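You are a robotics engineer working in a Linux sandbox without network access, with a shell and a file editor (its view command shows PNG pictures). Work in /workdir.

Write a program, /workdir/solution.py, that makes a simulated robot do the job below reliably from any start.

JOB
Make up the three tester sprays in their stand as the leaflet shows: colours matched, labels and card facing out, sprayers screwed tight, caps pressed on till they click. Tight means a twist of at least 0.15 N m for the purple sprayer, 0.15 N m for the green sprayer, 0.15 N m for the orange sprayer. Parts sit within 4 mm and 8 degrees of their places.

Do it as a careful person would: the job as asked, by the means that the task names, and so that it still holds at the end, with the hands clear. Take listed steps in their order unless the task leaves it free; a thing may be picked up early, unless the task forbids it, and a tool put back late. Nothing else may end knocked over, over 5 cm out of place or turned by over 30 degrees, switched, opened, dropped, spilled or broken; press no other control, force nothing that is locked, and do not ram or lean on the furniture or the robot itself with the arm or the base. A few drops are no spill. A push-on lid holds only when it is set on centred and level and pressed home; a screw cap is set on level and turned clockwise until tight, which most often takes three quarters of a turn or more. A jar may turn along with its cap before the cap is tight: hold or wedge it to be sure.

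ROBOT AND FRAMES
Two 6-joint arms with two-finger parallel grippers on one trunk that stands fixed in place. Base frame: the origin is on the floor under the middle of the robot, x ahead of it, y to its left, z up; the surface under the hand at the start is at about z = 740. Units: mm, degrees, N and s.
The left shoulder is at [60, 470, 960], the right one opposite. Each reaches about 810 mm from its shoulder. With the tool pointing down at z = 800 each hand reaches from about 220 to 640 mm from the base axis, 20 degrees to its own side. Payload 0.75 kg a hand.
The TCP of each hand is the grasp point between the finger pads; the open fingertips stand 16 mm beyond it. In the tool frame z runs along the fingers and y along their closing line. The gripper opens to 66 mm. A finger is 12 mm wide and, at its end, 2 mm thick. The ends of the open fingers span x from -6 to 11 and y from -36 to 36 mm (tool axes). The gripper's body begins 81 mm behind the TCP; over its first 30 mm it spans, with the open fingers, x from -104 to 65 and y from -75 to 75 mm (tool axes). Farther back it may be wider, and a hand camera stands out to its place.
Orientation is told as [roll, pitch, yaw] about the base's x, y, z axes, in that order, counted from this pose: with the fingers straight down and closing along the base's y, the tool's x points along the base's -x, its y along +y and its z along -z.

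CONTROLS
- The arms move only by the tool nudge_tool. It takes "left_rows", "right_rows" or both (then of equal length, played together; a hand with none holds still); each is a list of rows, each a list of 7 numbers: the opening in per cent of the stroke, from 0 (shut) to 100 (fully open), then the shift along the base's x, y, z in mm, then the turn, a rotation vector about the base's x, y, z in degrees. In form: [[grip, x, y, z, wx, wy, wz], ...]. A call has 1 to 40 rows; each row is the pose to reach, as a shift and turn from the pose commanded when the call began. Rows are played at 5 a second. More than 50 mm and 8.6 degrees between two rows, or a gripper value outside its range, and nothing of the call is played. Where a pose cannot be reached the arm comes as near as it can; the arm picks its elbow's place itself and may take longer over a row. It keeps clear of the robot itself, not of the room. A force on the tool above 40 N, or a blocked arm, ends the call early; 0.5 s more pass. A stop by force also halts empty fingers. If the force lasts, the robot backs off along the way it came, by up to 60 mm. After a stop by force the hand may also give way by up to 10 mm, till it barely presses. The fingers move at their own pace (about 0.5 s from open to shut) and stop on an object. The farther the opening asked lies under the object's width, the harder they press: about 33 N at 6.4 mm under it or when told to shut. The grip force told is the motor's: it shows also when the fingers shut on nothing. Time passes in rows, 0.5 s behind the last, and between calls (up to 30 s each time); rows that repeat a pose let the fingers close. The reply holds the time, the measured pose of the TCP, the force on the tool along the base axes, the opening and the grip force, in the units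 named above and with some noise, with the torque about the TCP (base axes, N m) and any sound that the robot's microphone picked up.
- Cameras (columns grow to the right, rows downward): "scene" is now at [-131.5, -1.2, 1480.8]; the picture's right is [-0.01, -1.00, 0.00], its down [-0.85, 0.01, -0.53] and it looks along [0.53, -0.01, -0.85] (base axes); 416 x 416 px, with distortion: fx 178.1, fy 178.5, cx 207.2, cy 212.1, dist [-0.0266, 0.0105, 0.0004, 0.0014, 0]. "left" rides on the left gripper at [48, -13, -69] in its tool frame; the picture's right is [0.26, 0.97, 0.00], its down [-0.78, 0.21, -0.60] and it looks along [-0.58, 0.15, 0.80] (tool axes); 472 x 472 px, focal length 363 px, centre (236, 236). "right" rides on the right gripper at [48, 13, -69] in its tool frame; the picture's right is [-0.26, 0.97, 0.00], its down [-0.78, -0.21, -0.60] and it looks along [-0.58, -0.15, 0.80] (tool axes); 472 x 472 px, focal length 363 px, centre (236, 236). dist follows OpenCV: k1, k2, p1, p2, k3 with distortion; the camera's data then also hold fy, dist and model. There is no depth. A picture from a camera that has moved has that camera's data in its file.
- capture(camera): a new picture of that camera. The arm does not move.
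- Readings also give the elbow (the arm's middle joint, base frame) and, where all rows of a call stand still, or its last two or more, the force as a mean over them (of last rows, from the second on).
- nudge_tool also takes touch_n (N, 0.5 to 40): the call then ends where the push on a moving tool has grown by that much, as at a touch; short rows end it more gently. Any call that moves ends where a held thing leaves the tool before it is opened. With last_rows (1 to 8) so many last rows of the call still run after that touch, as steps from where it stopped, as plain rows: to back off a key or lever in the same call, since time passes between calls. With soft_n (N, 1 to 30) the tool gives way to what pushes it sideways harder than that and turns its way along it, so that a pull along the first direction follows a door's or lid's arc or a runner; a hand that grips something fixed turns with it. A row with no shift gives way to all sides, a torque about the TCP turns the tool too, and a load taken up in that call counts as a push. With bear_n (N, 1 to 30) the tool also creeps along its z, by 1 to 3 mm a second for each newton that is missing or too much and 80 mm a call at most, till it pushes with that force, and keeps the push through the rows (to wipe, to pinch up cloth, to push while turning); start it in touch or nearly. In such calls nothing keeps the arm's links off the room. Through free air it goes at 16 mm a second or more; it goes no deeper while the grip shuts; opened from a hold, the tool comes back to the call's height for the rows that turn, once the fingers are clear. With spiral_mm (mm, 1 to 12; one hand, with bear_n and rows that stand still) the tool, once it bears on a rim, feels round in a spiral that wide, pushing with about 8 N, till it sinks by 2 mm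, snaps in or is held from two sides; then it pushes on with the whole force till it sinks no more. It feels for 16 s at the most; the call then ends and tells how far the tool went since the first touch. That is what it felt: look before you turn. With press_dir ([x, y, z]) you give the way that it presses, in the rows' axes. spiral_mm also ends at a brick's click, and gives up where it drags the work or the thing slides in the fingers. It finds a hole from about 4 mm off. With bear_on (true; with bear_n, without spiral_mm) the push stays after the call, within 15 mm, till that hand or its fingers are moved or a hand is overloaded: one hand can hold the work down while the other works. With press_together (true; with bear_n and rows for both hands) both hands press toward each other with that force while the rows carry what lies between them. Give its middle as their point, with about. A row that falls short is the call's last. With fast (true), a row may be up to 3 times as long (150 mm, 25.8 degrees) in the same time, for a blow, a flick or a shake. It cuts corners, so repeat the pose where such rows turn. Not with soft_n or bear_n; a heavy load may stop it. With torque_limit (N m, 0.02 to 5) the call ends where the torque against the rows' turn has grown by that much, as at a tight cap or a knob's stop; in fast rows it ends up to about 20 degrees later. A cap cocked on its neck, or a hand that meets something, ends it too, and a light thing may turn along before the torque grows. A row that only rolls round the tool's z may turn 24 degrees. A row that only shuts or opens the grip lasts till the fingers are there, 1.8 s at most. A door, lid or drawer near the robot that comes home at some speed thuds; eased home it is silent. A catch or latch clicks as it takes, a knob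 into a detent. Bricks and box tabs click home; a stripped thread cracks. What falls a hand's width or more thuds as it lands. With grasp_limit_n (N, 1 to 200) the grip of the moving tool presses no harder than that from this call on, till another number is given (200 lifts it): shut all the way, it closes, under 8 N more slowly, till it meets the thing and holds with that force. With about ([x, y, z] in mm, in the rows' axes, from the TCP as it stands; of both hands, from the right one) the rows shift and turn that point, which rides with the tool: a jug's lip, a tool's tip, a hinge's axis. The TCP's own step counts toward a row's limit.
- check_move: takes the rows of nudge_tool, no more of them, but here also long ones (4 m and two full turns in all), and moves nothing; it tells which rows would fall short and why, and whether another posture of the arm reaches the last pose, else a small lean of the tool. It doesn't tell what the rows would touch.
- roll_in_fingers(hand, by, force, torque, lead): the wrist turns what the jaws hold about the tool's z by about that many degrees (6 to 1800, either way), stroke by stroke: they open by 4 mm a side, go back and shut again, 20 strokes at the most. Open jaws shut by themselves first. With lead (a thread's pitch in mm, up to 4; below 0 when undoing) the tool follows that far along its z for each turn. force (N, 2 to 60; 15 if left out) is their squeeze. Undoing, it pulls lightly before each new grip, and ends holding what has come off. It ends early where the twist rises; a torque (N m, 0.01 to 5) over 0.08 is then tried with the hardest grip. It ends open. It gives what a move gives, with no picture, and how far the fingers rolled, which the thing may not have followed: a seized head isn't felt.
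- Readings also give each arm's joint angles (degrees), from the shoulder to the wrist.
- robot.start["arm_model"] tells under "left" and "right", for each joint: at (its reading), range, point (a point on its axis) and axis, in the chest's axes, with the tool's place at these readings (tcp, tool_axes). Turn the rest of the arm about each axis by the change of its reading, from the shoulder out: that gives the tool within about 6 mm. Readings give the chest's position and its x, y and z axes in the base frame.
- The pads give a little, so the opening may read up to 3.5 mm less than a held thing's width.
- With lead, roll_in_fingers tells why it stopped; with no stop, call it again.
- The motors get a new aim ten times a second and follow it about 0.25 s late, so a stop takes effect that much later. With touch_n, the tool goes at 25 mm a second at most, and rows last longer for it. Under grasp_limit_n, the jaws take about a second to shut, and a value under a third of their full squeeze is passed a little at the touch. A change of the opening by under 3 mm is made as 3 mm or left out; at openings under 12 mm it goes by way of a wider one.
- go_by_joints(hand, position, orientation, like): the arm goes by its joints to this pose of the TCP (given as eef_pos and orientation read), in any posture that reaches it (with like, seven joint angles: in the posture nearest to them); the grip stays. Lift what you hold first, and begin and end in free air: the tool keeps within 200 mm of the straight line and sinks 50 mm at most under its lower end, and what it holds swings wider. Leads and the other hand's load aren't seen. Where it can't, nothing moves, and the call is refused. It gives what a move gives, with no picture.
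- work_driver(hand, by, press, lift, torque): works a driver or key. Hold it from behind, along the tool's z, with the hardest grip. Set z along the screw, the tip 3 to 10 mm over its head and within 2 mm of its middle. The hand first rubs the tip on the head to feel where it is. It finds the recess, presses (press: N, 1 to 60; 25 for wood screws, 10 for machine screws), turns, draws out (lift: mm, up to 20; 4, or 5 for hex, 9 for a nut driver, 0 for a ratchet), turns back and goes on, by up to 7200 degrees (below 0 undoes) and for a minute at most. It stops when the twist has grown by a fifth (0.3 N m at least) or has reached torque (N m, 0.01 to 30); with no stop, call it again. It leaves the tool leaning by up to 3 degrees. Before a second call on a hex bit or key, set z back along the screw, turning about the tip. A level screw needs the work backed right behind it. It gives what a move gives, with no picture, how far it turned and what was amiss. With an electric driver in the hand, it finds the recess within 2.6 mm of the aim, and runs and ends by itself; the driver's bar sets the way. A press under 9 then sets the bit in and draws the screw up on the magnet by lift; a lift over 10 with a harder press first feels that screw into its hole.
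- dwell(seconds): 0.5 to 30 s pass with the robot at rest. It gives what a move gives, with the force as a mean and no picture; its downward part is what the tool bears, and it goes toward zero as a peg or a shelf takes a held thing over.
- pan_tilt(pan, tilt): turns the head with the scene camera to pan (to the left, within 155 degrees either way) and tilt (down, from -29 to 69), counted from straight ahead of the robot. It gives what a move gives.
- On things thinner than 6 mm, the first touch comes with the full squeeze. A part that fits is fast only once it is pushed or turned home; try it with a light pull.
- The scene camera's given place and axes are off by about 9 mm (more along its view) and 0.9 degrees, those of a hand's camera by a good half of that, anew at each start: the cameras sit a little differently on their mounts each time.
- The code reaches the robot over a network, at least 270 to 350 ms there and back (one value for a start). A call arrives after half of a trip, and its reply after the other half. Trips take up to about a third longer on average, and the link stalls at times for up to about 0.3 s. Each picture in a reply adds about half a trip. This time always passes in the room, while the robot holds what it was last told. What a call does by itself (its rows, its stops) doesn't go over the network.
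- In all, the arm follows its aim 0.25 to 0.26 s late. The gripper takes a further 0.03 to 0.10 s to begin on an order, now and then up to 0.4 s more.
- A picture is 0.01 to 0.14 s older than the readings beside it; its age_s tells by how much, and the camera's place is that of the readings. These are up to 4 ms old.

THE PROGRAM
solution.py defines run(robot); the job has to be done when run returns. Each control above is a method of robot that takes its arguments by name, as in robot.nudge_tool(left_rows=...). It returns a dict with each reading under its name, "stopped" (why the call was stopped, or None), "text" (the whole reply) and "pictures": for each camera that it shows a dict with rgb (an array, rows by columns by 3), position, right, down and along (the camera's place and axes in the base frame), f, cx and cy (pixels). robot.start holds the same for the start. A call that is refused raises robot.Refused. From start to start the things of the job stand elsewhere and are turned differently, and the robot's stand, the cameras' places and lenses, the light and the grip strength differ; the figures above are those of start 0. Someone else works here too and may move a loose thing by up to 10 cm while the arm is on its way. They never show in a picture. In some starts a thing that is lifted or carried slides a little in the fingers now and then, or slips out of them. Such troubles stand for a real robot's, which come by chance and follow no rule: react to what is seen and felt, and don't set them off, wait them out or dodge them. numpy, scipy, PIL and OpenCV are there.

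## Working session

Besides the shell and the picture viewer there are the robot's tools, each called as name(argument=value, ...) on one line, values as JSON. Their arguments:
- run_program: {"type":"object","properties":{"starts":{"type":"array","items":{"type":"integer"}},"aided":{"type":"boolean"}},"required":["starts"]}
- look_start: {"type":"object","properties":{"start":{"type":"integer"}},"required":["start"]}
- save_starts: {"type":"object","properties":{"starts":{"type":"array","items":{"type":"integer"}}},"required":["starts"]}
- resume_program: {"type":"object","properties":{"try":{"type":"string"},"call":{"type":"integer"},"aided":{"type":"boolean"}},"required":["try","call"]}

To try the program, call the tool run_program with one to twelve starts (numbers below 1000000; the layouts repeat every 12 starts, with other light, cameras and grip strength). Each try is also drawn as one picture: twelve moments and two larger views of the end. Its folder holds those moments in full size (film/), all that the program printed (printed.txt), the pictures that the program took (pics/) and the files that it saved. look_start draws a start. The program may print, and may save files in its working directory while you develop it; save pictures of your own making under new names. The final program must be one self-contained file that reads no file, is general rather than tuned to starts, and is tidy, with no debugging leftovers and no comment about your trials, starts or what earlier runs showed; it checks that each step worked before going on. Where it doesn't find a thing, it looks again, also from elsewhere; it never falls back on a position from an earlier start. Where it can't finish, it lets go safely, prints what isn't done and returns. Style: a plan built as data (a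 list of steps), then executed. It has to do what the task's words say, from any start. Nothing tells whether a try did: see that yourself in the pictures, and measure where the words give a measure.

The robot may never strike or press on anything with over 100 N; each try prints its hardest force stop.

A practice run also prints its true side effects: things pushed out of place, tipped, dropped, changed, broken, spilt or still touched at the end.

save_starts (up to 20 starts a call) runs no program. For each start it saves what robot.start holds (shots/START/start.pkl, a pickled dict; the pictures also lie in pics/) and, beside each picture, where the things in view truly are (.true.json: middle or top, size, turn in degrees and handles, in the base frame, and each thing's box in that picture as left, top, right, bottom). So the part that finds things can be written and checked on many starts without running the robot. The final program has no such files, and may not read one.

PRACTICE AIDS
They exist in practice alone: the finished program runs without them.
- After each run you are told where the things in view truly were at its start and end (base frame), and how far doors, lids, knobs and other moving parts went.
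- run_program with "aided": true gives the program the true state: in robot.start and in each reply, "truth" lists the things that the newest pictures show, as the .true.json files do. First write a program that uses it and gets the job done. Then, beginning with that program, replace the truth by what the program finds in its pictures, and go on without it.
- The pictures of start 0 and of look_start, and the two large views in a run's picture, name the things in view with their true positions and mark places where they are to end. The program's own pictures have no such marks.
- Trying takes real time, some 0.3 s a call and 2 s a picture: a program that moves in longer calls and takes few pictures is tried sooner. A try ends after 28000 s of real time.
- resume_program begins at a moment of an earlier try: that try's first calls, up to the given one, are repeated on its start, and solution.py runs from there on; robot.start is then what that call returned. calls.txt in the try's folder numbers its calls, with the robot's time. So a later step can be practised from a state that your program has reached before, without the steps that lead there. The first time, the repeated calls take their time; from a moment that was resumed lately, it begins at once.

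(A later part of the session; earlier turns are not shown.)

```bash
cd /workdir && ls && wc -l src/* && cat mk.sh
```

```text
bak
dev
lay.py
m.png
m2.png
mk.sh
mont.py
o0.txt
o8.txt
pics
runs
shots
solution.py
src
start0
t.py
   168 src/a_kin.py
   103 src/b1_shape.py
   124 src/b2_models.py
   228 src/b3_view.py
   186 src/c_calib.py
   299 src/d_find.py
   142 src/e_arm.py
   303 src/f_plan.py
   170 src/g_bench.py
   298 src/h_job.py
   172 src/i_plan.py
  2193 total
#!/bin/bash
# mk.sh EXPERIMENT [RUN CALL]: builds solution.py; with RUN CALL embeds that snapshot as BLOB; env FIRST/LAST slice PLAN
cd /workdir; cat src/*.py dev/rec.py > solution.py
echo "FIRST=${FIRST:-0};LAST=${LAST:-99}" >> solution.py
if [ -n "$2" ]; then python3 - "$2" "$3" >> solution.py <<'P'
import pickle,sys,zlib,base64
D=pickle.load(open(f'runs/{sys.argv[1]}/log.pkl','rb'));tag,S=[(k,s) for k,s in D['snaps'].items() if s['call']==int(sys.argv[2])][0];print(tag,file=sys.stderr)
print('BLOB=%r'%base64.b64encode(zlib.compress(pickle.dumps((S,D['field']<0)))).decode())
P
else echo 'BLOB=None' >> solution.py; fi
cat dev/$1.py >> solution.py; python3 -c "import ast;ast.parse(open('solution.py').read())"
```

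```bash
cd /workdir && cat src/g_bench.py
```

```text
# ----------------------------------------------------------------- looking

TOUR = {
    "left": [(-51, 14, 82, 1, 106, -4), (-29, 22, 78, 38, 76, 39), (-37, 34, 58, 35, 70, 66), (-13, 14, 85, 11, 60, 90),
             (2, 0, 109, -8, 56, 142), (-50, -4, 115, 41, 51, 124), (-68, 28, 71, 35, 63, 146), (-56, 35, 62, 40, 58, 134),
             (-49, 50, 35, 37, 67, 145), (-38, 29, 66, 34, 69, 148), (-51, -10, 117, 8, 80, 39), (-52, 30, 63, -4, 78, -16),
             (-41, 31, 56, -1, 77, -4), (-32, 41, 48, 8, 59, -55), (-31, 28, 66, 20, 68, -111), (-34, 38, 61, -35, 61, -119)],
    "right": [(43, -13, 124, -14, 83, 8), (23, 37, 56, -35, 105, -81), (41, 29, 69, -31, 61, -154), (63, 37, 56, -44, 93, -108),
              (63, 30, 70, -7, 109, 2), (44, 33, 58, -17, 83, 7), (12, 29, 66, 37, 72, 95), (30, 48, 45, 30, 52, 141),
              (5, 40, 52, 25, 64, 159), (-8, 42, 48, 36, 66, 143), (-15, 26, 73, 26, 61, 133), (19, 1, 112, 35, 56, 110),
              (1, -5, 115, 28, 69, 77), (-5, 20, 83, 6, 101, -13)]}


class Bench:
    """What the robot knows of the bench, and how it finds that out."""

    def __init__(self, robot):
        self.calibration, self.bodies, self.doubted = Calibration(), [], set()
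        self.arms = {hand: Arm(robot, hand, self.calibration) for hand in HANDS}
        self.planner = self.stand = self.pockets = None

    def get(self, kind, colour=None):
        return next((b for b in self.bodies if (b.kind, b.colour) == (kind, colour)), None)

    def besides(self, part):
        return [b for b in self.bodies if b is not part]

    def other(self, arm):
        return self.arms[HANDS[arm.hand == HANDS[0]]]

    def go(self, arm, q, part=None, grasp=None):
        """Takes an arm, and the part that it holds, to these joint angles."""
        balls, other = hand_balls(max(arm.gap, arm.opening)), self.other(arm)
        if part is not None:
            held = part_balls(part)
            balls = np.r_[balls, np.c_[carry(inv(grasp), held[:, :3]), held[:, 3]]]
        path, clear = self.planner.beside(other.bodies(other.q)).way(arm.hand, arm.q, q, balls, [part])
        if not clear and q is not PARKED:
            raise Trouble(f"the {arm.hand} arm has no clear way")
        arm.follow(path)

    def park(self, arm):
        if not arm.parked:
            self.go(arm, PARKED)

    def travel(self, arm, q, part=None, grasp=None):
        """Goes there once the other arm is out of the way."""
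        self.park(self.other(arm))
        self.go(arm, q, part, grasp)

    def look(self, arm):
        view, other = arm.look(), self.other(arm)
        view.other_arm = other.bodies(other.q)
        return view

    def tour(self):
        """Pictures of the whole bench."""
        views = []
        for arm in self.arms.values():
            for q in [*np.array(TOUR[arm.hand], float), PARKED]:
                if self.planner is None:
                    arm.follow([q])
                else:
                    self.travel(arm, q)
                views += [arm.look()] if q is not PARKED else []
        return views

    def survey(self):
        """Calibrates the cameras and finds the things."""
        self.bodies.clear()
        for arm in self.arms.values():
            arm.reset(PARKED)
        views = self.tour()
        self.calibration.take_in(views)
        cloud = self.calibration.from_features()
        place = outline_places(views, SHAPES["stand", None], [POCKET_TOP], np.arange(-30, 31, 3.0))[0][1]
        self.stand = Body("stand", None, place)
        fit(self.stand, views, [], (4, 4, 4, 0.5, 0.5, 3))
        yaw = heading(self.stand.T[:3, 0])
        self.stand.T = pose([*self.stand.p[:2], TABLE], rz(yaw))
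        self.calibration.from_edges(self.stand, [], (10, 7, 5, 3, 2, 2))
        self.bodies.append(self.stand)
        for kind, level in (("high rack", 60), ("low rack", 22)):
            rack, score = find_fixture(views, kind, level, yaw + np.array([-4, 0, 4]), self.bodies)
            self.bodies += [rack] * int(score > 0.5)
        merit, foot, card = find_card(views, self.bodies)
        note("card", card, merit=merit)
        self.bodies += [foot, card] * int(merit > 1.45)
        self.pockets = read_pockets(views, self.stand, self.bodies)
        self.stand.shape = stand_shape(self.pockets)
        bottles = find_bottles(views, self.bodies)[:3]
        self.bodies += bottles
        for bottle in bottles:
            self.refit(bottle, views, (1, 1, 0.7, 0.3, 0.3, 8), 0)
        for colour in range(3):
            self.bodies += [part for merit, part in guess_round_parts(views, colour, ROUND, self.bodies) if merit > 1.2]
        clutter = Clutter(views, carry(self.calibration.trunk(), cloud), self.bodies)
        self.planner = Planner(self.calibration, self.bodies, clutter)

    def looks(self, part, count, facing=None, far=(165, 215, 280)):
        """Pictures of a part from several sides."""
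        views, points = [], carry(part.T, part.shape.edges[::4, :3])
        for _ in range(count):
            hand, q = self.planner.viewpoint(part, points, self.arms, [v.eye for v in views], facing, far)
            self.travel(self.arms[hand], q)
            if self.arms[hand].opening < OPEN:
                self.arms[hand].jaws(OPEN)
            views.append(self.arms[hand].look())
        return views

    def refit(self, part, views, spread, play):
        """Corrects a part's pose by new pictures, and tells how well it agrees with them."""
        believed = part.T
        score = fit(part, views, self.bodies, spread, WIDE, play)
        for shift in np.r_[np.eye(3), -np.eye(3)] * 2 * spread[:3] if score < 0.55 else ():
            other = part.at(shifted(believed, shift))
            better = fit(other, views, self.besides(part), spread, WIDE, play)
            if better > score + 0.06:
                score, part.T = better, other.T
        if part.kind == "bottle" and score > 0.3 and read_label(views, part, self.bodies):
            score = fit(part, views, self.bodies, spread, WIDE[2:], play)
        if part.kind == "cap" and score > 0.3 and looks_reversed(views, part, self.bodies):
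            part.T = end_for_end(part).T
        if part.kind == "cartridge" and part.axis[2] < 0.9:
            turned = end_for_end(part)
            if fit(turned, views, self.besides(part), spread, WIDE, play) > score + 0.05:
                part.T = turned.T
        return score

    def spot(self, kind, colour, views):
        """Adds such a part to the known ones if the views show it anywhere, and tells whether they do."""
        if kind == "bottle":
            found = find_bottles(views, self.bodies)[:3 - sum(b.kind == kind for b in self.bodies)]
            for bottle in found:
                read_label(views, bottle, self.bodies)
        elif kind == "card":
            merit, foot, card = find_card(views, self.besides(self.get("foot")))
            found = [foot, card] * int(merit > 1.45)
            self.bodies[:] = self.besides(self.get("foot") if found else None)
        else:
            found = [part for merit, part in guess_round_parts(views, colour, (kind,), self.bodies) if merit > 1.2][:1]
        self.bodies += found
        for part in found: note("spotted", part)
        return bool(found)

    def search(self, kind, colour):
        """Looks for a part on the whole bench, then closely round each thing that may hide it, then patch by patch."""
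        if self.spot(kind, colour, self.tour()):
            return
        hiders = [b for b in self.bodies if b.kind in ("stand", "high rack", "low rack", "foot")]
        patches = [Body("bottle", None, pose([x, y, TABLE])) for x in (720, 290, 500) for y in range(290, -600, -210)]
        for place in hiders + patches:
            with contextlib.suppress(Trouble):
                if self.spot(kind, colour, self.looks(place, 6) if place in hiders else self.looks(place, 4, far=(280, 340))):
                    return
        raise Trouble(f"the {Body(kind, colour, pose())} is nowhere to be seen")

    def locate(self, part):
        """Looks where a part was last, and round that place. A part that is not there is struck from the known ones."""
        self.doubted.discard(part)
        views, below = self.looks(part, 3), part.at(pose([*part.p[:2], TABLE]))
        self.bodies.remove(part)
        score = self.refit(part, views, (3, 3, 3, 4, 4, 6), 0.5)
        note("locate", part, score=score)
        if score > 0.45:
            self.bodies.append(part)
        elif not self.spot(part.kind, part.colour, views):
            self.spot(part.kind, part.colour, views + self.looks(below, 3, far=(280,)))
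```

```bash
cd /workdir && cat src/h_job.py src/i_plan.py
```

```text
# ---------------------------------------------------------------- handling

Fitting = collections.namedtuple("Fitting", "height rest squeeze gates")    # final height, first rest above it, N
Gate = collections.namedtuple("Gate", "kind mouth play")    # what the part enters, how far above its final height
FITTINGS = {
    "bottle": Fitting(POCKET_FLOOR, 0, 22, [Gate("stand", POCKET_TOP - POCKET_FLOOR, 1.6)]),
    "cartridge": Fitting(POCKET_FLOOR + NECK_TOP - FLANGE, 0, 15, [Gate("bottle", FLANGE, 1.2)]),
    "sprayer": Fitting(POCKET_FLOOR + 80, 4.8, 20, [Gate("cartridge", 77, 2.0), Gate("bottle", NECK_TOP - 80, 1.2)]),
    "cap": Fitting(POCKET_FLOOR + 80 + COLLAR_TOP, 1.7, 12, [Gate("sprayer", 20, 1.4)]),
    "card": Fitting(SLOT_FLOOR, 0, 20, [Gate("stand", SLOT_TOP - SLOT_FLOOR, 1.4)])}
TIGHT = 0.2    # N m beyond the wrist's own friction
SLIDES = [pose()] + [pose(shift) for shift in ([0, 0, 6], [0, 0, 12], [0, 0, -6], [6, 0, 0], [-6, 0, 0])] + [
    pose(PAD - 6 * UP, ry(turn)) @ pose(6 * UP - PAD) for turn in (-24, -12, 12, 24)]


def held_doubt(part, tool, shift, turn):
    """How sure a part's pose in the fingers is, as an information matrix."""
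    at_pads = np.eye(6)
    at_pads[:3, 3:] = np.radians(np.cross(np.eye(3), carry(tool, PAD - 5 * UP) - part.p)).T
    spread = np.array([shift, 0.7, shift, 0.7 * turn, turn, 0.7 * turn])
    rows = block_diag(tool[:3, :3].T, tool[:3, :3].T) @ at_pads / spread[:, None]
    return rows.T @ rows


def squared(grasp):
    """The grasp once the pads have turned the part parallel to themselves."""
    pad, closing = carry(grasp, PAD - 4 * UP), grasp[:3, 1]
    return pose(pad, rot(unit(np.cross(closing, UP)) * (angle(closing, UP) - 90))) @ pose(-pad) @ grasp


class Hold:
    """An arm with a part in its fingers; grasp is the tool's pose in the part's frame."""

    def __init__(self, arm, part, grasp):
        self.arm, self.part, self.grasp = arm, part, grasp
        self.width, self.origin = arm.gap, (part.T, arm.T)

    @property
    def T(self):
        return self.arm.T @ inv(self.grasp)

    @property
    def tip(self):
        """The part's lower end, in the tool frame."""
        return carry(inv(self.grasp), self.part.shape.bounds[0] * UP)

    def tool_pose(self, place, wanted):
        """The tool's pose with the part at the place; a round part is turned to bring it near the wanted one."""
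        if self.part.kind not in ROUND:
            return place @ self.grasp
        turn = place[:3, :3].T @ wanted[:3, :3] @ self.grasp[:3, :3].T
        return place @ pose(R=rz(np.degrees(np.arctan2(turn[1, 0] - turn[0, 1], turn[0, 0] + turn[1, 1])))) @ self.grasp


class Handling(Bench):
    """Takes parts and puts them down."""
    hold = None

    def home(self, part):
        """Where the part is to end."""
        if part is self.stand:
            return part.T
        x, y = (SLOT_X, 0) if part.kind == "card" else (0, POCKET_YS[self.pockets.index(part.colour)])
        return self.stand.T @ pose([x, y, FITTINGS[part.kind].height])

    def holder(self, part, gate=0):
        kind = FITTINGS[part.kind].gates[gate].kind
        return self.stand if kind == "stand" else self.get(kind, part.colour)

    def goal(self, part, gate=-1):
        """Its home, moved onto the axis of the part that it goes into or over."""
        goal = self.home(part)
        if part.kind in ROUND:
            goal[:2, 3] = self.holder(part, gate).core[:2]
        return goal

    def at_home(self, part):
        if part is self.stand:
            return True
        if part is None or (part.kind == "bottle" and part.colour is None) or not self.at_home(self.holder(part)):
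            return False
        miss = offset(part.T, self.goal(part))
        turn = angle(part.axis, UP) if part.kind in ROUND else norm(miss[3:])
        return norm(miss[:2]) < 5 and -4 < miss[2] < FITTINGS[part.kind].rest + 3.5 and turn < 8

    def widest(self, part, T, width):
        """The widest opening with which the fingers can come to this pose."""
        stops = T @ pose(np.outer([0, -BACK_OFF / 2, -BACK_OFF], UP))
        gaps = np.minimum(width + np.array([30, 22, 15, 9]), OPEN)
        rooms = np.array([self.planner.room(stops, hand_balls(gap), [part], 6).min() for gap in gaps])
        return gaps[np.argmax(rooms > rooms.max() - 0.5)]

    def above(self, arm, T, height):
        """The pose raised by that much, or as far as the arm reaches."""
        raised = shifted(T, np.outer(np.linspace(height, 0, 9), UP))
        return raised[np.argmax(leeway(arm.angles(raised)) > 1)]

    def approach(self, part, arm, grasp, width):
        """Brings the open fingers before the part, and measures it from there."""
        near = part.T @ grasp @ pose(-BACK_OFF * UP)
        self.travel(arm, arm.angles(self.above(arm, near, 45)))
        self.doubted.add(part)
        if arm.gap < OPEN - 3 and self.planner.room(arm.T, hand_balls(OPEN)) > 5:
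            arm.jaws(OPEN)
        views = [self.look(arm)]
        arm.opening = self.widest(part, part.T @ grasp, width)
        arm.line(near)
        views.append(self.look(arm))
        believed, upright = part.T, abs(part.axis[2]) > 0.995
        score = self.refit(part, views, (2, 2, 1.2, 2 - 1.6 * upright, 2 - 1.6 * upright, 3), 0.3)
        note("approach", part, score=score, moved=offset(part.T, believed))
        if score < 0.35 or norm(offset(part.T, believed)[3:]) > 30:
            part.T = believed
            raise Trouble(f"the {part} is not as it was")

    def grip(self, part, arm, T, width, force):
        """Shuts the fingers on the part with the tool at this pose."""
        arm.settle(T, 1.0, PAD, 3)
        arm.jaws(0, force)
        if arm.squeeze < 0.6 * force:
            arm.jaws(0, force)
        if not max(width - 4.5, -1) < arm.gap < width + 3:
            raise Trouble(f"the fingers missed the {part}")

    def let_go(self, part, arm):
        """Opens the fingers and draws them back."""
        arm.jaws(min(self.widest(part, arm.T, arm.gap), arm.gap + 16))
        self.hold = None
        arm.line(arm.T @ pose(-BACK_OFF * UP), pace=0.5)
        clear = self.above(arm, arm.T, 30)
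        arm.opening = max(arm.opening, OPEN * (self.planner.room(np.array([arm.T, clear]), hand_balls(OPEN)).min() > 5))
        arm.line(clear)

    def take(self, part, leg):
        """Grips the part and lifts it."""
        arm = self.arms[leg.hand]
        self.approach(part, arm, leg.first, leg.width)
        arm.settle(part.T @ leg.first @ pose(-14 * UP), 1.5, PAD, 2)
        self.grip(part, arm, part.T @ leg.first, leg.width, FITTINGS[part.kind].squeeze)
        aside = carry(inv(arm.T) @ part.T @ leg.first, PAD) * [0, 1, 0]
        self.hold = Hold(arm, part, squared(inv(part.T) @ arm.T @ pose(aside)))
        arm.line(self.above(arm, arm.T, max(LIFT[part.kind], 45)), pace=0.4)
        self.measure([arm])

    def measure(self, arms, holder=None):
        """Measures how the part sits in the fingers. Returns how the holder is shifted in the same pictures."""
        hold, part, views = self.hold, self.hold.part, [self.look(arm) for arm in arms]
        tool, tries = views[0].tool, []
        for slide in SLIDES:
            part.T = tool @ slide @ inv(hold.grasp)
            score = fit(part, views, self.bodies, held_doubt(part, tool, len(arms), 1.5 * len(arms)), WIDE, 1.2)
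            tries.append((score + 0.07 * (not tries), part.T))
        score, part.T = max(tries, key=lambda pair: pair[0])
        if score < 0.25 or hold.arm.gap < hold.width - 2.5:
            note("lost", part, score=score, gap=hold.arm.gap)
            part.T, self.hold = hold.T, None
            raise Trouble(f"the {part} is no longer in the fingers")
        shift, scores = np.zeros(3), None
        if holder is not None:
            believed = holder.T
            scores = fit_together([(part, held_doubt(part, tool, 2, 3)), (holder, (2.2, 2.2, 1.8, 0.3, 0.3, 1))],
                                  views, self.bodies, WIDE[1:], 1.2)
            shift, holder.T = carry(holder.T @ inv(believed), part.p) - part.p, believed
        note("measure", part, k=int(np.argmax([t[0] for t in tries])), score=score, both=np.round(scores or 0, 2).tolist(), moved=offset(inv(tool) @ part.T, inv(hold.grasp)), shift=shift, gap=hold.arm.gap)
        hold.grasp = inv(part.T) @ tool
        return shift

    def call_helper(self, place, wanted):
        """Brings the other hand's camera to where it sees the held part go to the place."""
        arm, part, helper = self.hold.arm, self.hold.part, self.other(self.hold.arm)
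        planner = self.planner.beside(arm.bodies(arm.q) + arm.bodies(arm.angles(self.hold.tool_pose(place, wanted))))
        points = part.shape.edges[::4, :3]
        points = np.r_[carry(shifted(place, FITTINGS[part.kind].gates[0].mouth * UP), points), carry(place, points)]
        eye = (arm.T @ MOUNT[arm.hand])[:3, 3]
        _, q = planner.viewpoint(part, points, {helper.hand: helper}, [eye], None if part.kind in ROUND else -place[:3, 0])
        helper.opening = OPEN
        self.go(helper, q)
        return helper

    def lower(self, T, start, end):
        """Lowers the tool from start to end above the pose T. Returns the height at which it stays."""
        arm = self.hold.arm
        heights = np.r_[start - 7, np.linspace(start - 13, end, max(int((start - end - 3) / 18) + 1, 1) + 1)]
        for height in sorted({max(height, end) for height in heights}, reverse=True):
            arm.line(shifted(T, height * UP), pace=0.3)
            reached = (carry(arm.T, self.hold.tip) - carry(T, self.hold.tip))[2]
            note("down", height=height, off=carry(arm.T, self.hold.tip) - carry(shifted(T, height * UP), self.hold.tip), force=arm.force)
            if reached > height + 5:
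                break
        return reached

    def centre(self, place, wanted, height, arms, holder, play):
        """Holds the part that high over the place, as the holder shows it. Returns the tool's pose at the place."""
        hold = self.hold
        for _ in arms:
            T = hold.tool_pose(shifted(place, self.measure(arms, holder)), wanted)
            if norm(carry(hold.arm.T, hold.tip) - carry(shifted(T, height * UP), hold.tip)) < play * 0.4:
                break
            hold.arm.settle(shifted(T, height * UP), play * 0.45, hold.tip)
        return T

    def put(self, place, wanted, final=False):
        """Sets the held part down, at its home or on a rest, and lets go."""
        hold, arm, part = self.hold, self.hold.arm, self.hold.part
        _, rest, _, gates = FITTINGS[part.kind]
        if final:
            holders, places = zip(*((self.holder(part, k), self.goal(part, k)) for k in range(len(gates))))
        elif part.kind == "card":
            holders, places = [self.get("foot")], [place]
        else:
            rest, gates, holders, places = 0, [Gate("table", 2, 3)], [None], [place]
        height = gates[0].mouth + 22
        self.travel(arm, arm.angles(self.above(arm, hold.tool_pose(place, wanted), height)), part, hold.grasp)
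        part.T = hold.T
        arms, k = [arm] + ([self.call_helper(place, wanted)] if holders[0] else []), 0
        for attempt in range(10):
            aside = rz(137.0 * attempt)[:, 0] * gates[k].play * 0.6 * (attempt > 1 + k)
            height = min(height, gates[k].mouth + 3)
            T = self.centre(shifted(places[k], aside), wanted, height, arms, holders[k], gates[k].play)
            height = self.lower(T, height, gates[k + 1].mouth + 3 if gates[k + 1:] else rest - 2.5)
            if height < rest + 4.5:
                miss = -self.measure(arms, holders[k]) + part.p - places[k][:3, 3]
                note("seated", part, miss=miss)
                if miss[2] < rest + 4 and norm(miss[:2]) < 5 or not holders[k]:
                    break
                height = gates[k].mouth
            if gates[k + 1:] and height < gates[k + 1].mouth + 6:
                k += 1
            else:
                k -= k > 0 and height > gates[k].mouth + 6
                height = min(height + 5, gates[k].mouth + 3)
                arm.line(shifted(T, height * UP), pace=0.3)
        else:
            raise Trouble(f"the {part} does not go into its place")
        self.let_go(part, arm)
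        part.T = hold.tool_pose(shifted(places[k], [*miss[:2], rest]), wanted) @ inv(hold.grasp)
        spread = (2, 2, 2, 0.5, 0.5, 4) if holders[k] else (1, 1, 0.4, 0.3, 0.3, 3)
        score = self.refit(part, [self.look(a) for a in arms], spread, 1.0)
        note("put", part, score=score, off=part.p - place[:3, 3], lean=angle(part.axis, place[:3, 2]))
        if score > 0.45:
            self.doubted.discard(part)

    def set_aside(self):
        """Puts the held part on a rest, or else back where it was."""
        hold, arm, part = self.hold, self.hold.arm, self.hold.part
        self.measure([arm])
        arm.line(self.above(arm, arm.T, LIFT[part.kind] * (part.p[2] < TABLE + 170)), pace=0.4)
        place, wanted = self.planner.best_rest(part, arm.hand, hold.grasp, hold.width) or hold.origin
        self.put(place, wanted)

    def tighten(self, sprayer):
        """Screws the sprayer down in strokes, with a grip that slips before the thread can suffer."""
        sprayer.T = pose(sprayer.p)
        hand, grasps = self.planner.stroke(sprayer)
        arm, twists, stroke = self.arms[hand], [], 5 * (len(grasps) - 1)
        self.approach(sprayer, arm, grasps[0], 31)
        poses = pose(sprayer.p) @ grasps
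        path = arm.angles(shifted(poses, -np.outer(1 + np.arange(len(poses)) / 24, UP)))
        for turned in range(0, 1100, stroke):
            self.grip(sprayer, arm, poses[0], 31, 25 if turned < 800 else 32)
            k = firm = 0
            while k < len(path) - 1:
                steps = path[k + 1:k + (2 if firm else 6)]
                arm.follow(steps)
                k += len(steps)
                twists.append(arm.torque[2])
                firm = firm + 1 if twists[-1] > TIGHT + np.clip(np.median(twists), 0.03, 0.08) else 0
                if firm == 2:
                    note("tight", sprayer, hand=hand, lean=angle(poses[0, :3, 2], -UP), stroke=stroke, n=len(twists), base=np.median(twists), last=np.round(twists[-4:], 2).tolist())
                    arm.follow(path[k - 1:k])
                    self.let_go(sprayer, arm)
                    return
            arm.jaws(44)
            arm.follow(arm.angles(poses[::-1]))
        note("loose", sprayer, twists=np.round(twists, 2).tolist())
        raise Trouble(f"the {sprayer} does not get tight")

    def snaps(self):
        return sum("snap" in sound or "click" in sound for arm in self.arms.values() for sound in arm.sounds)

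    def press(self, cap):
        """Presses on the cap with shut fingers, harder and harder till it clicks."""
        cap.T = pose(cap.p)
        hand, grasp = self.planner.poke(cap)
        arm, snaps = self.arms[hand], self.snaps()
        self.approach(cap, arm, grasp, 36)
        T = pose(cap.p) @ grasp
        arm.jaws(0)
        arm.settle(shifted(T, 4 * UP), 0.8, PAD)
        for force in (4, 10, 14, 18, 22):
            arm.follow([arm.angles(shifted(T, -2 * UP))], pace=0.4, push=np.array([0, 0, -force, 0, 0, 0.0]))
            note("press", cap, force=force, off=offset(arm.T, T)[:3], felt=arm.force, true=tr(cap))
            if self.snaps() > snaps:
                break
        arm.line(shifted(T, 30 * UP), pace=0.4)
        arm.jaws(OPEN)


# --------------------------------------------------------------------- job

Step = collections.namedtuple("Step", "action kind outcome")    # each is done for all parts of its kind
PLAN = [
    Step("make_room", "sprayer", None),
    Step("make_room", "cartridge", None),
    Step("make_room", "cap", None),
    Step("place", "bottle", "in its pocket with the label out"),
    Step("place", "cartridge", "in its bottle"),
    Step("screw", "sprayer", "screwed tight"),
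    Step("click", "cap", "pressed on"),
    Step("place", "card", "in its slot"),
    Step("inspect", "bottle", "seen in its place at the end"),
    Step("inspect", "cap", "seen in its place at the end"),
    Step("inspect", "card", "seen in its place at the end")]
ATTEMPTS = 5


class Job(Handling):
    """The actions of the plan. Each may be repeated, and raises Trouble unless it has worked."""

    def __init__(self, robot):
        super().__init__(robot)
        self.troubles, self.clicked = (Trouble, robot.Refused, ValueError, IndexError), set()

    def loose(self):
        return [b for b in self.bodies if b.kind in FITTINGS and not self.at_home(b)]

    def find(self, kind, colour):
        """The part, after a new look at all whose places are in doubt."""
        while self.doubted:
            self.locate(next(iter(self.doubted)))
        twins = [b for b in self.bodies if b.kind == "bottle" and self.get(b.kind, b.colour) is not b]
        for bottle in twins + [self.get(b.kind, b.colour) for b in twins]:
            bottle.colour, bottle.shape = None, SHAPES["bottle", None]
        for _ in range(5):
            if self.get(kind, colour) is not None:
                return self.get(kind, colour)
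            if kind == "bottle" and self.get(kind) is not None:
                self.identify(self.get(kind))
            else:
                self.search(kind, colour)
        raise Trouble(f"the {Body(kind, colour, pose())} cannot be made out")

    def identify(self, bottle):
        """Looks for the bottle's label on each face; where none shows, moves it into the open."""
        for face in sorted(np.r_[bottle.T[:3, :2].T, -bottle.T[:3, :2].T], key=lambda face: -face[0]):
            if read_label(self.looks(bottle, 1, face), bottle, self.bodies):
                note("identified", bottle)
                return
        self.hop(bottle, None)

    def hop(self, part, goal, depth=0):
        """Moves the part to the goal, or to a rest on the way there; or else moves what hinders that."""
        leg = self.planner.route(part, goal)
        note("route", part, cost=leg.cost, hand=leg.hand, lean=angle(leg.first[:3, 2], -UP), to=leg.place[:3, 3])
        if leg.cost < np.inf:
            self.take(part, leg)
            self.put(leg.place, leg.place @ leg.last, leg.place is goal)
            return
        ends = np.array([part.middle] + ([] if goal is None else [goal[:3, 3]]))
        others = sorted((b for b in self.loose() if b is not part and b.kind != "card"),
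                        key=lambda b: norm(b.middle - ends).min())
        for count in range(1, min(len(others), 3) + 1) if depth < 2 else ():
            if self.planner.without(others[:count]).route(part, goal).cost < np.inf:
                self.hop(others[count - 1], None, depth + 1)
                return
        leg = self.planner.last_resort(part) if part.kind in TOPMOST else leg
        note("last resort", part, cost=leg.cost, hand=leg.hand)
        if leg.cost == np.inf:
            self.doubted.add(part)
            raise Trouble(f"there is no way to move the {part}")
        self.take(part, leg)
        self.set_aside()

    def make_room(self, kind, colour):
        """Moves a part into the open if it lies in the stand, or would be hard to reach once that is filled."""
        filling = [Body(k, c, pose()) for k in ("bottle", "sprayer") for c in range(3)]
        filling = [body.at(self.home(body)) for body in filling]
        for _ in range(3):
            part = self.find(kind, colour)
            earlier = [b for b in self.bodies if b.kind in list(FITTINGS)[:list(FITTINGS).index(kind)]]
            later = self.planner.without(earlier).beside(filling).grasp_costs(part, part.T, [part]).min()
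            unfilled = self.planner.without(earlier).grasp_costs(part, part.T, [part]).min()
            room = self.planner.without(self.bodies).beside(filling).room(shifted(part.T, 10 * UP), part_balls(part))
            if room > 6 and later <= unfilled + 4:
                return
            self.hop(part, None)

    def place(self, kind, colour):
        for _ in range(7):
            part = self.find(kind, colour)
            if not self.at_home(self.holder(part)):
                raise Trouble(f"what is to hold the {part} is not in its place")
            if self.at_home(part):
                return part
            self.hop(part, self.goal(part))
        raise Trouble(f"the {part} does not get to its place")

    def screw(self, kind, colour):
        sprayer = self.place(kind, colour)
        self.tighten(sprayer)
        views, seat = self.looks(sprayer, 2), self.goal(sprayer)
        tries = [sprayer.at(shifted(seat, rise * UP)) for rise in (0, FITTINGS[kind].rest)]
        scores = [fit(body, views, self.besides(sprayer), (2, 2, 3, 0.5, 0.5, 1), WIDE, 0.3) for body in tries]
        sprayer.T = tries[np.argmax(scores)].T
        note("screwed", sprayer, rise=sprayer.p[2] - seat[2, 3], scores=np.round(scores, 2).tolist())
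        if max(scores) < 0.3 or sprayer.p[2] - seat[2, 3] > 2.6:
            raise Trouble(f"the {sprayer} is not screwed down")
        self.doubted.discard(sprayer)

    def click(self, kind, colour):
        cap = self.place(kind, colour)
        self.press(cap)
        if self.snaps() <= len(self.clicked):
            raise Trouble(f"the {cap} did not click")
        self.clicked.add(colour)
        self.doubted.discard(cap)

    def inspect(self, kind, colour):
        part = self.find(kind, colour)
        score = self.refit(part, self.looks(part, 2, -self.stand.T[:3, 0]), (2, 2, 2, 2, 2, 4), 0.5)
        note("inspect", part, score=score, off=offset(part.T, self.home(part)))
        if score < 0.3 or not self.at_home(part):
            self.doubted.add(part)
            raise Trouble(f"the {part} is not in its place")

    def recover(self):
        """Puts down what is held, and takes both arms out of the way."""
        for _ in range(3):
            with contextlib.suppress(*self.troubles):
                if self.hold is not None:
                    self.set_aside()
        for arm in self.arms.values():
            with contextlib.suppress(*self.troubles):
                if not arm.parked and self.planner is not None:
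                    self.let_go(None, arm)
        for arm in self.arms.values():
            with contextlib.suppress(*self.troubles):
                if self.planner is not None:
                    self.park(arm)
                arm.reset(PARKED)
                arm.jaws(OPEN)

    def attempt(self, action, *arguments):
        """Tries an action once, and tells whether it worked."""
        try:
            getattr(self, action)(*arguments)
            snap(" ".join(map(str, (action, *arguments))))
            return True
        except self.troubles as trouble:
            print(f"Setback: {trouble}.")
            if not isinstance(trouble, Trouble): traceback.print_exc(file=__import__("sys").stdout)
            self.recover()
            snap("recovered")
            return False

    def work(self, plan):
        """Carries out the plan, and returns what is not done."""
        if self.planner is None and not any(self.attempt("survey") for _ in range(3)):
            return ["the bench could not be made out"]
        undone = []
        for action, kind, outcome in plan:
            colours = [None] if kind == "card" else [0, 1, 2]
            for _ in range(ATTEMPTS if outcome else 2):
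                colours = [colour for colour in colours if not self.attempt(action, kind, colour)]
            undone += [f"the {Body(kind, colour, pose())} is not {outcome}" for colour in colours if outcome]
        for arm in self.arms.values():
            self.attempt("park", arm)
        return undone
```

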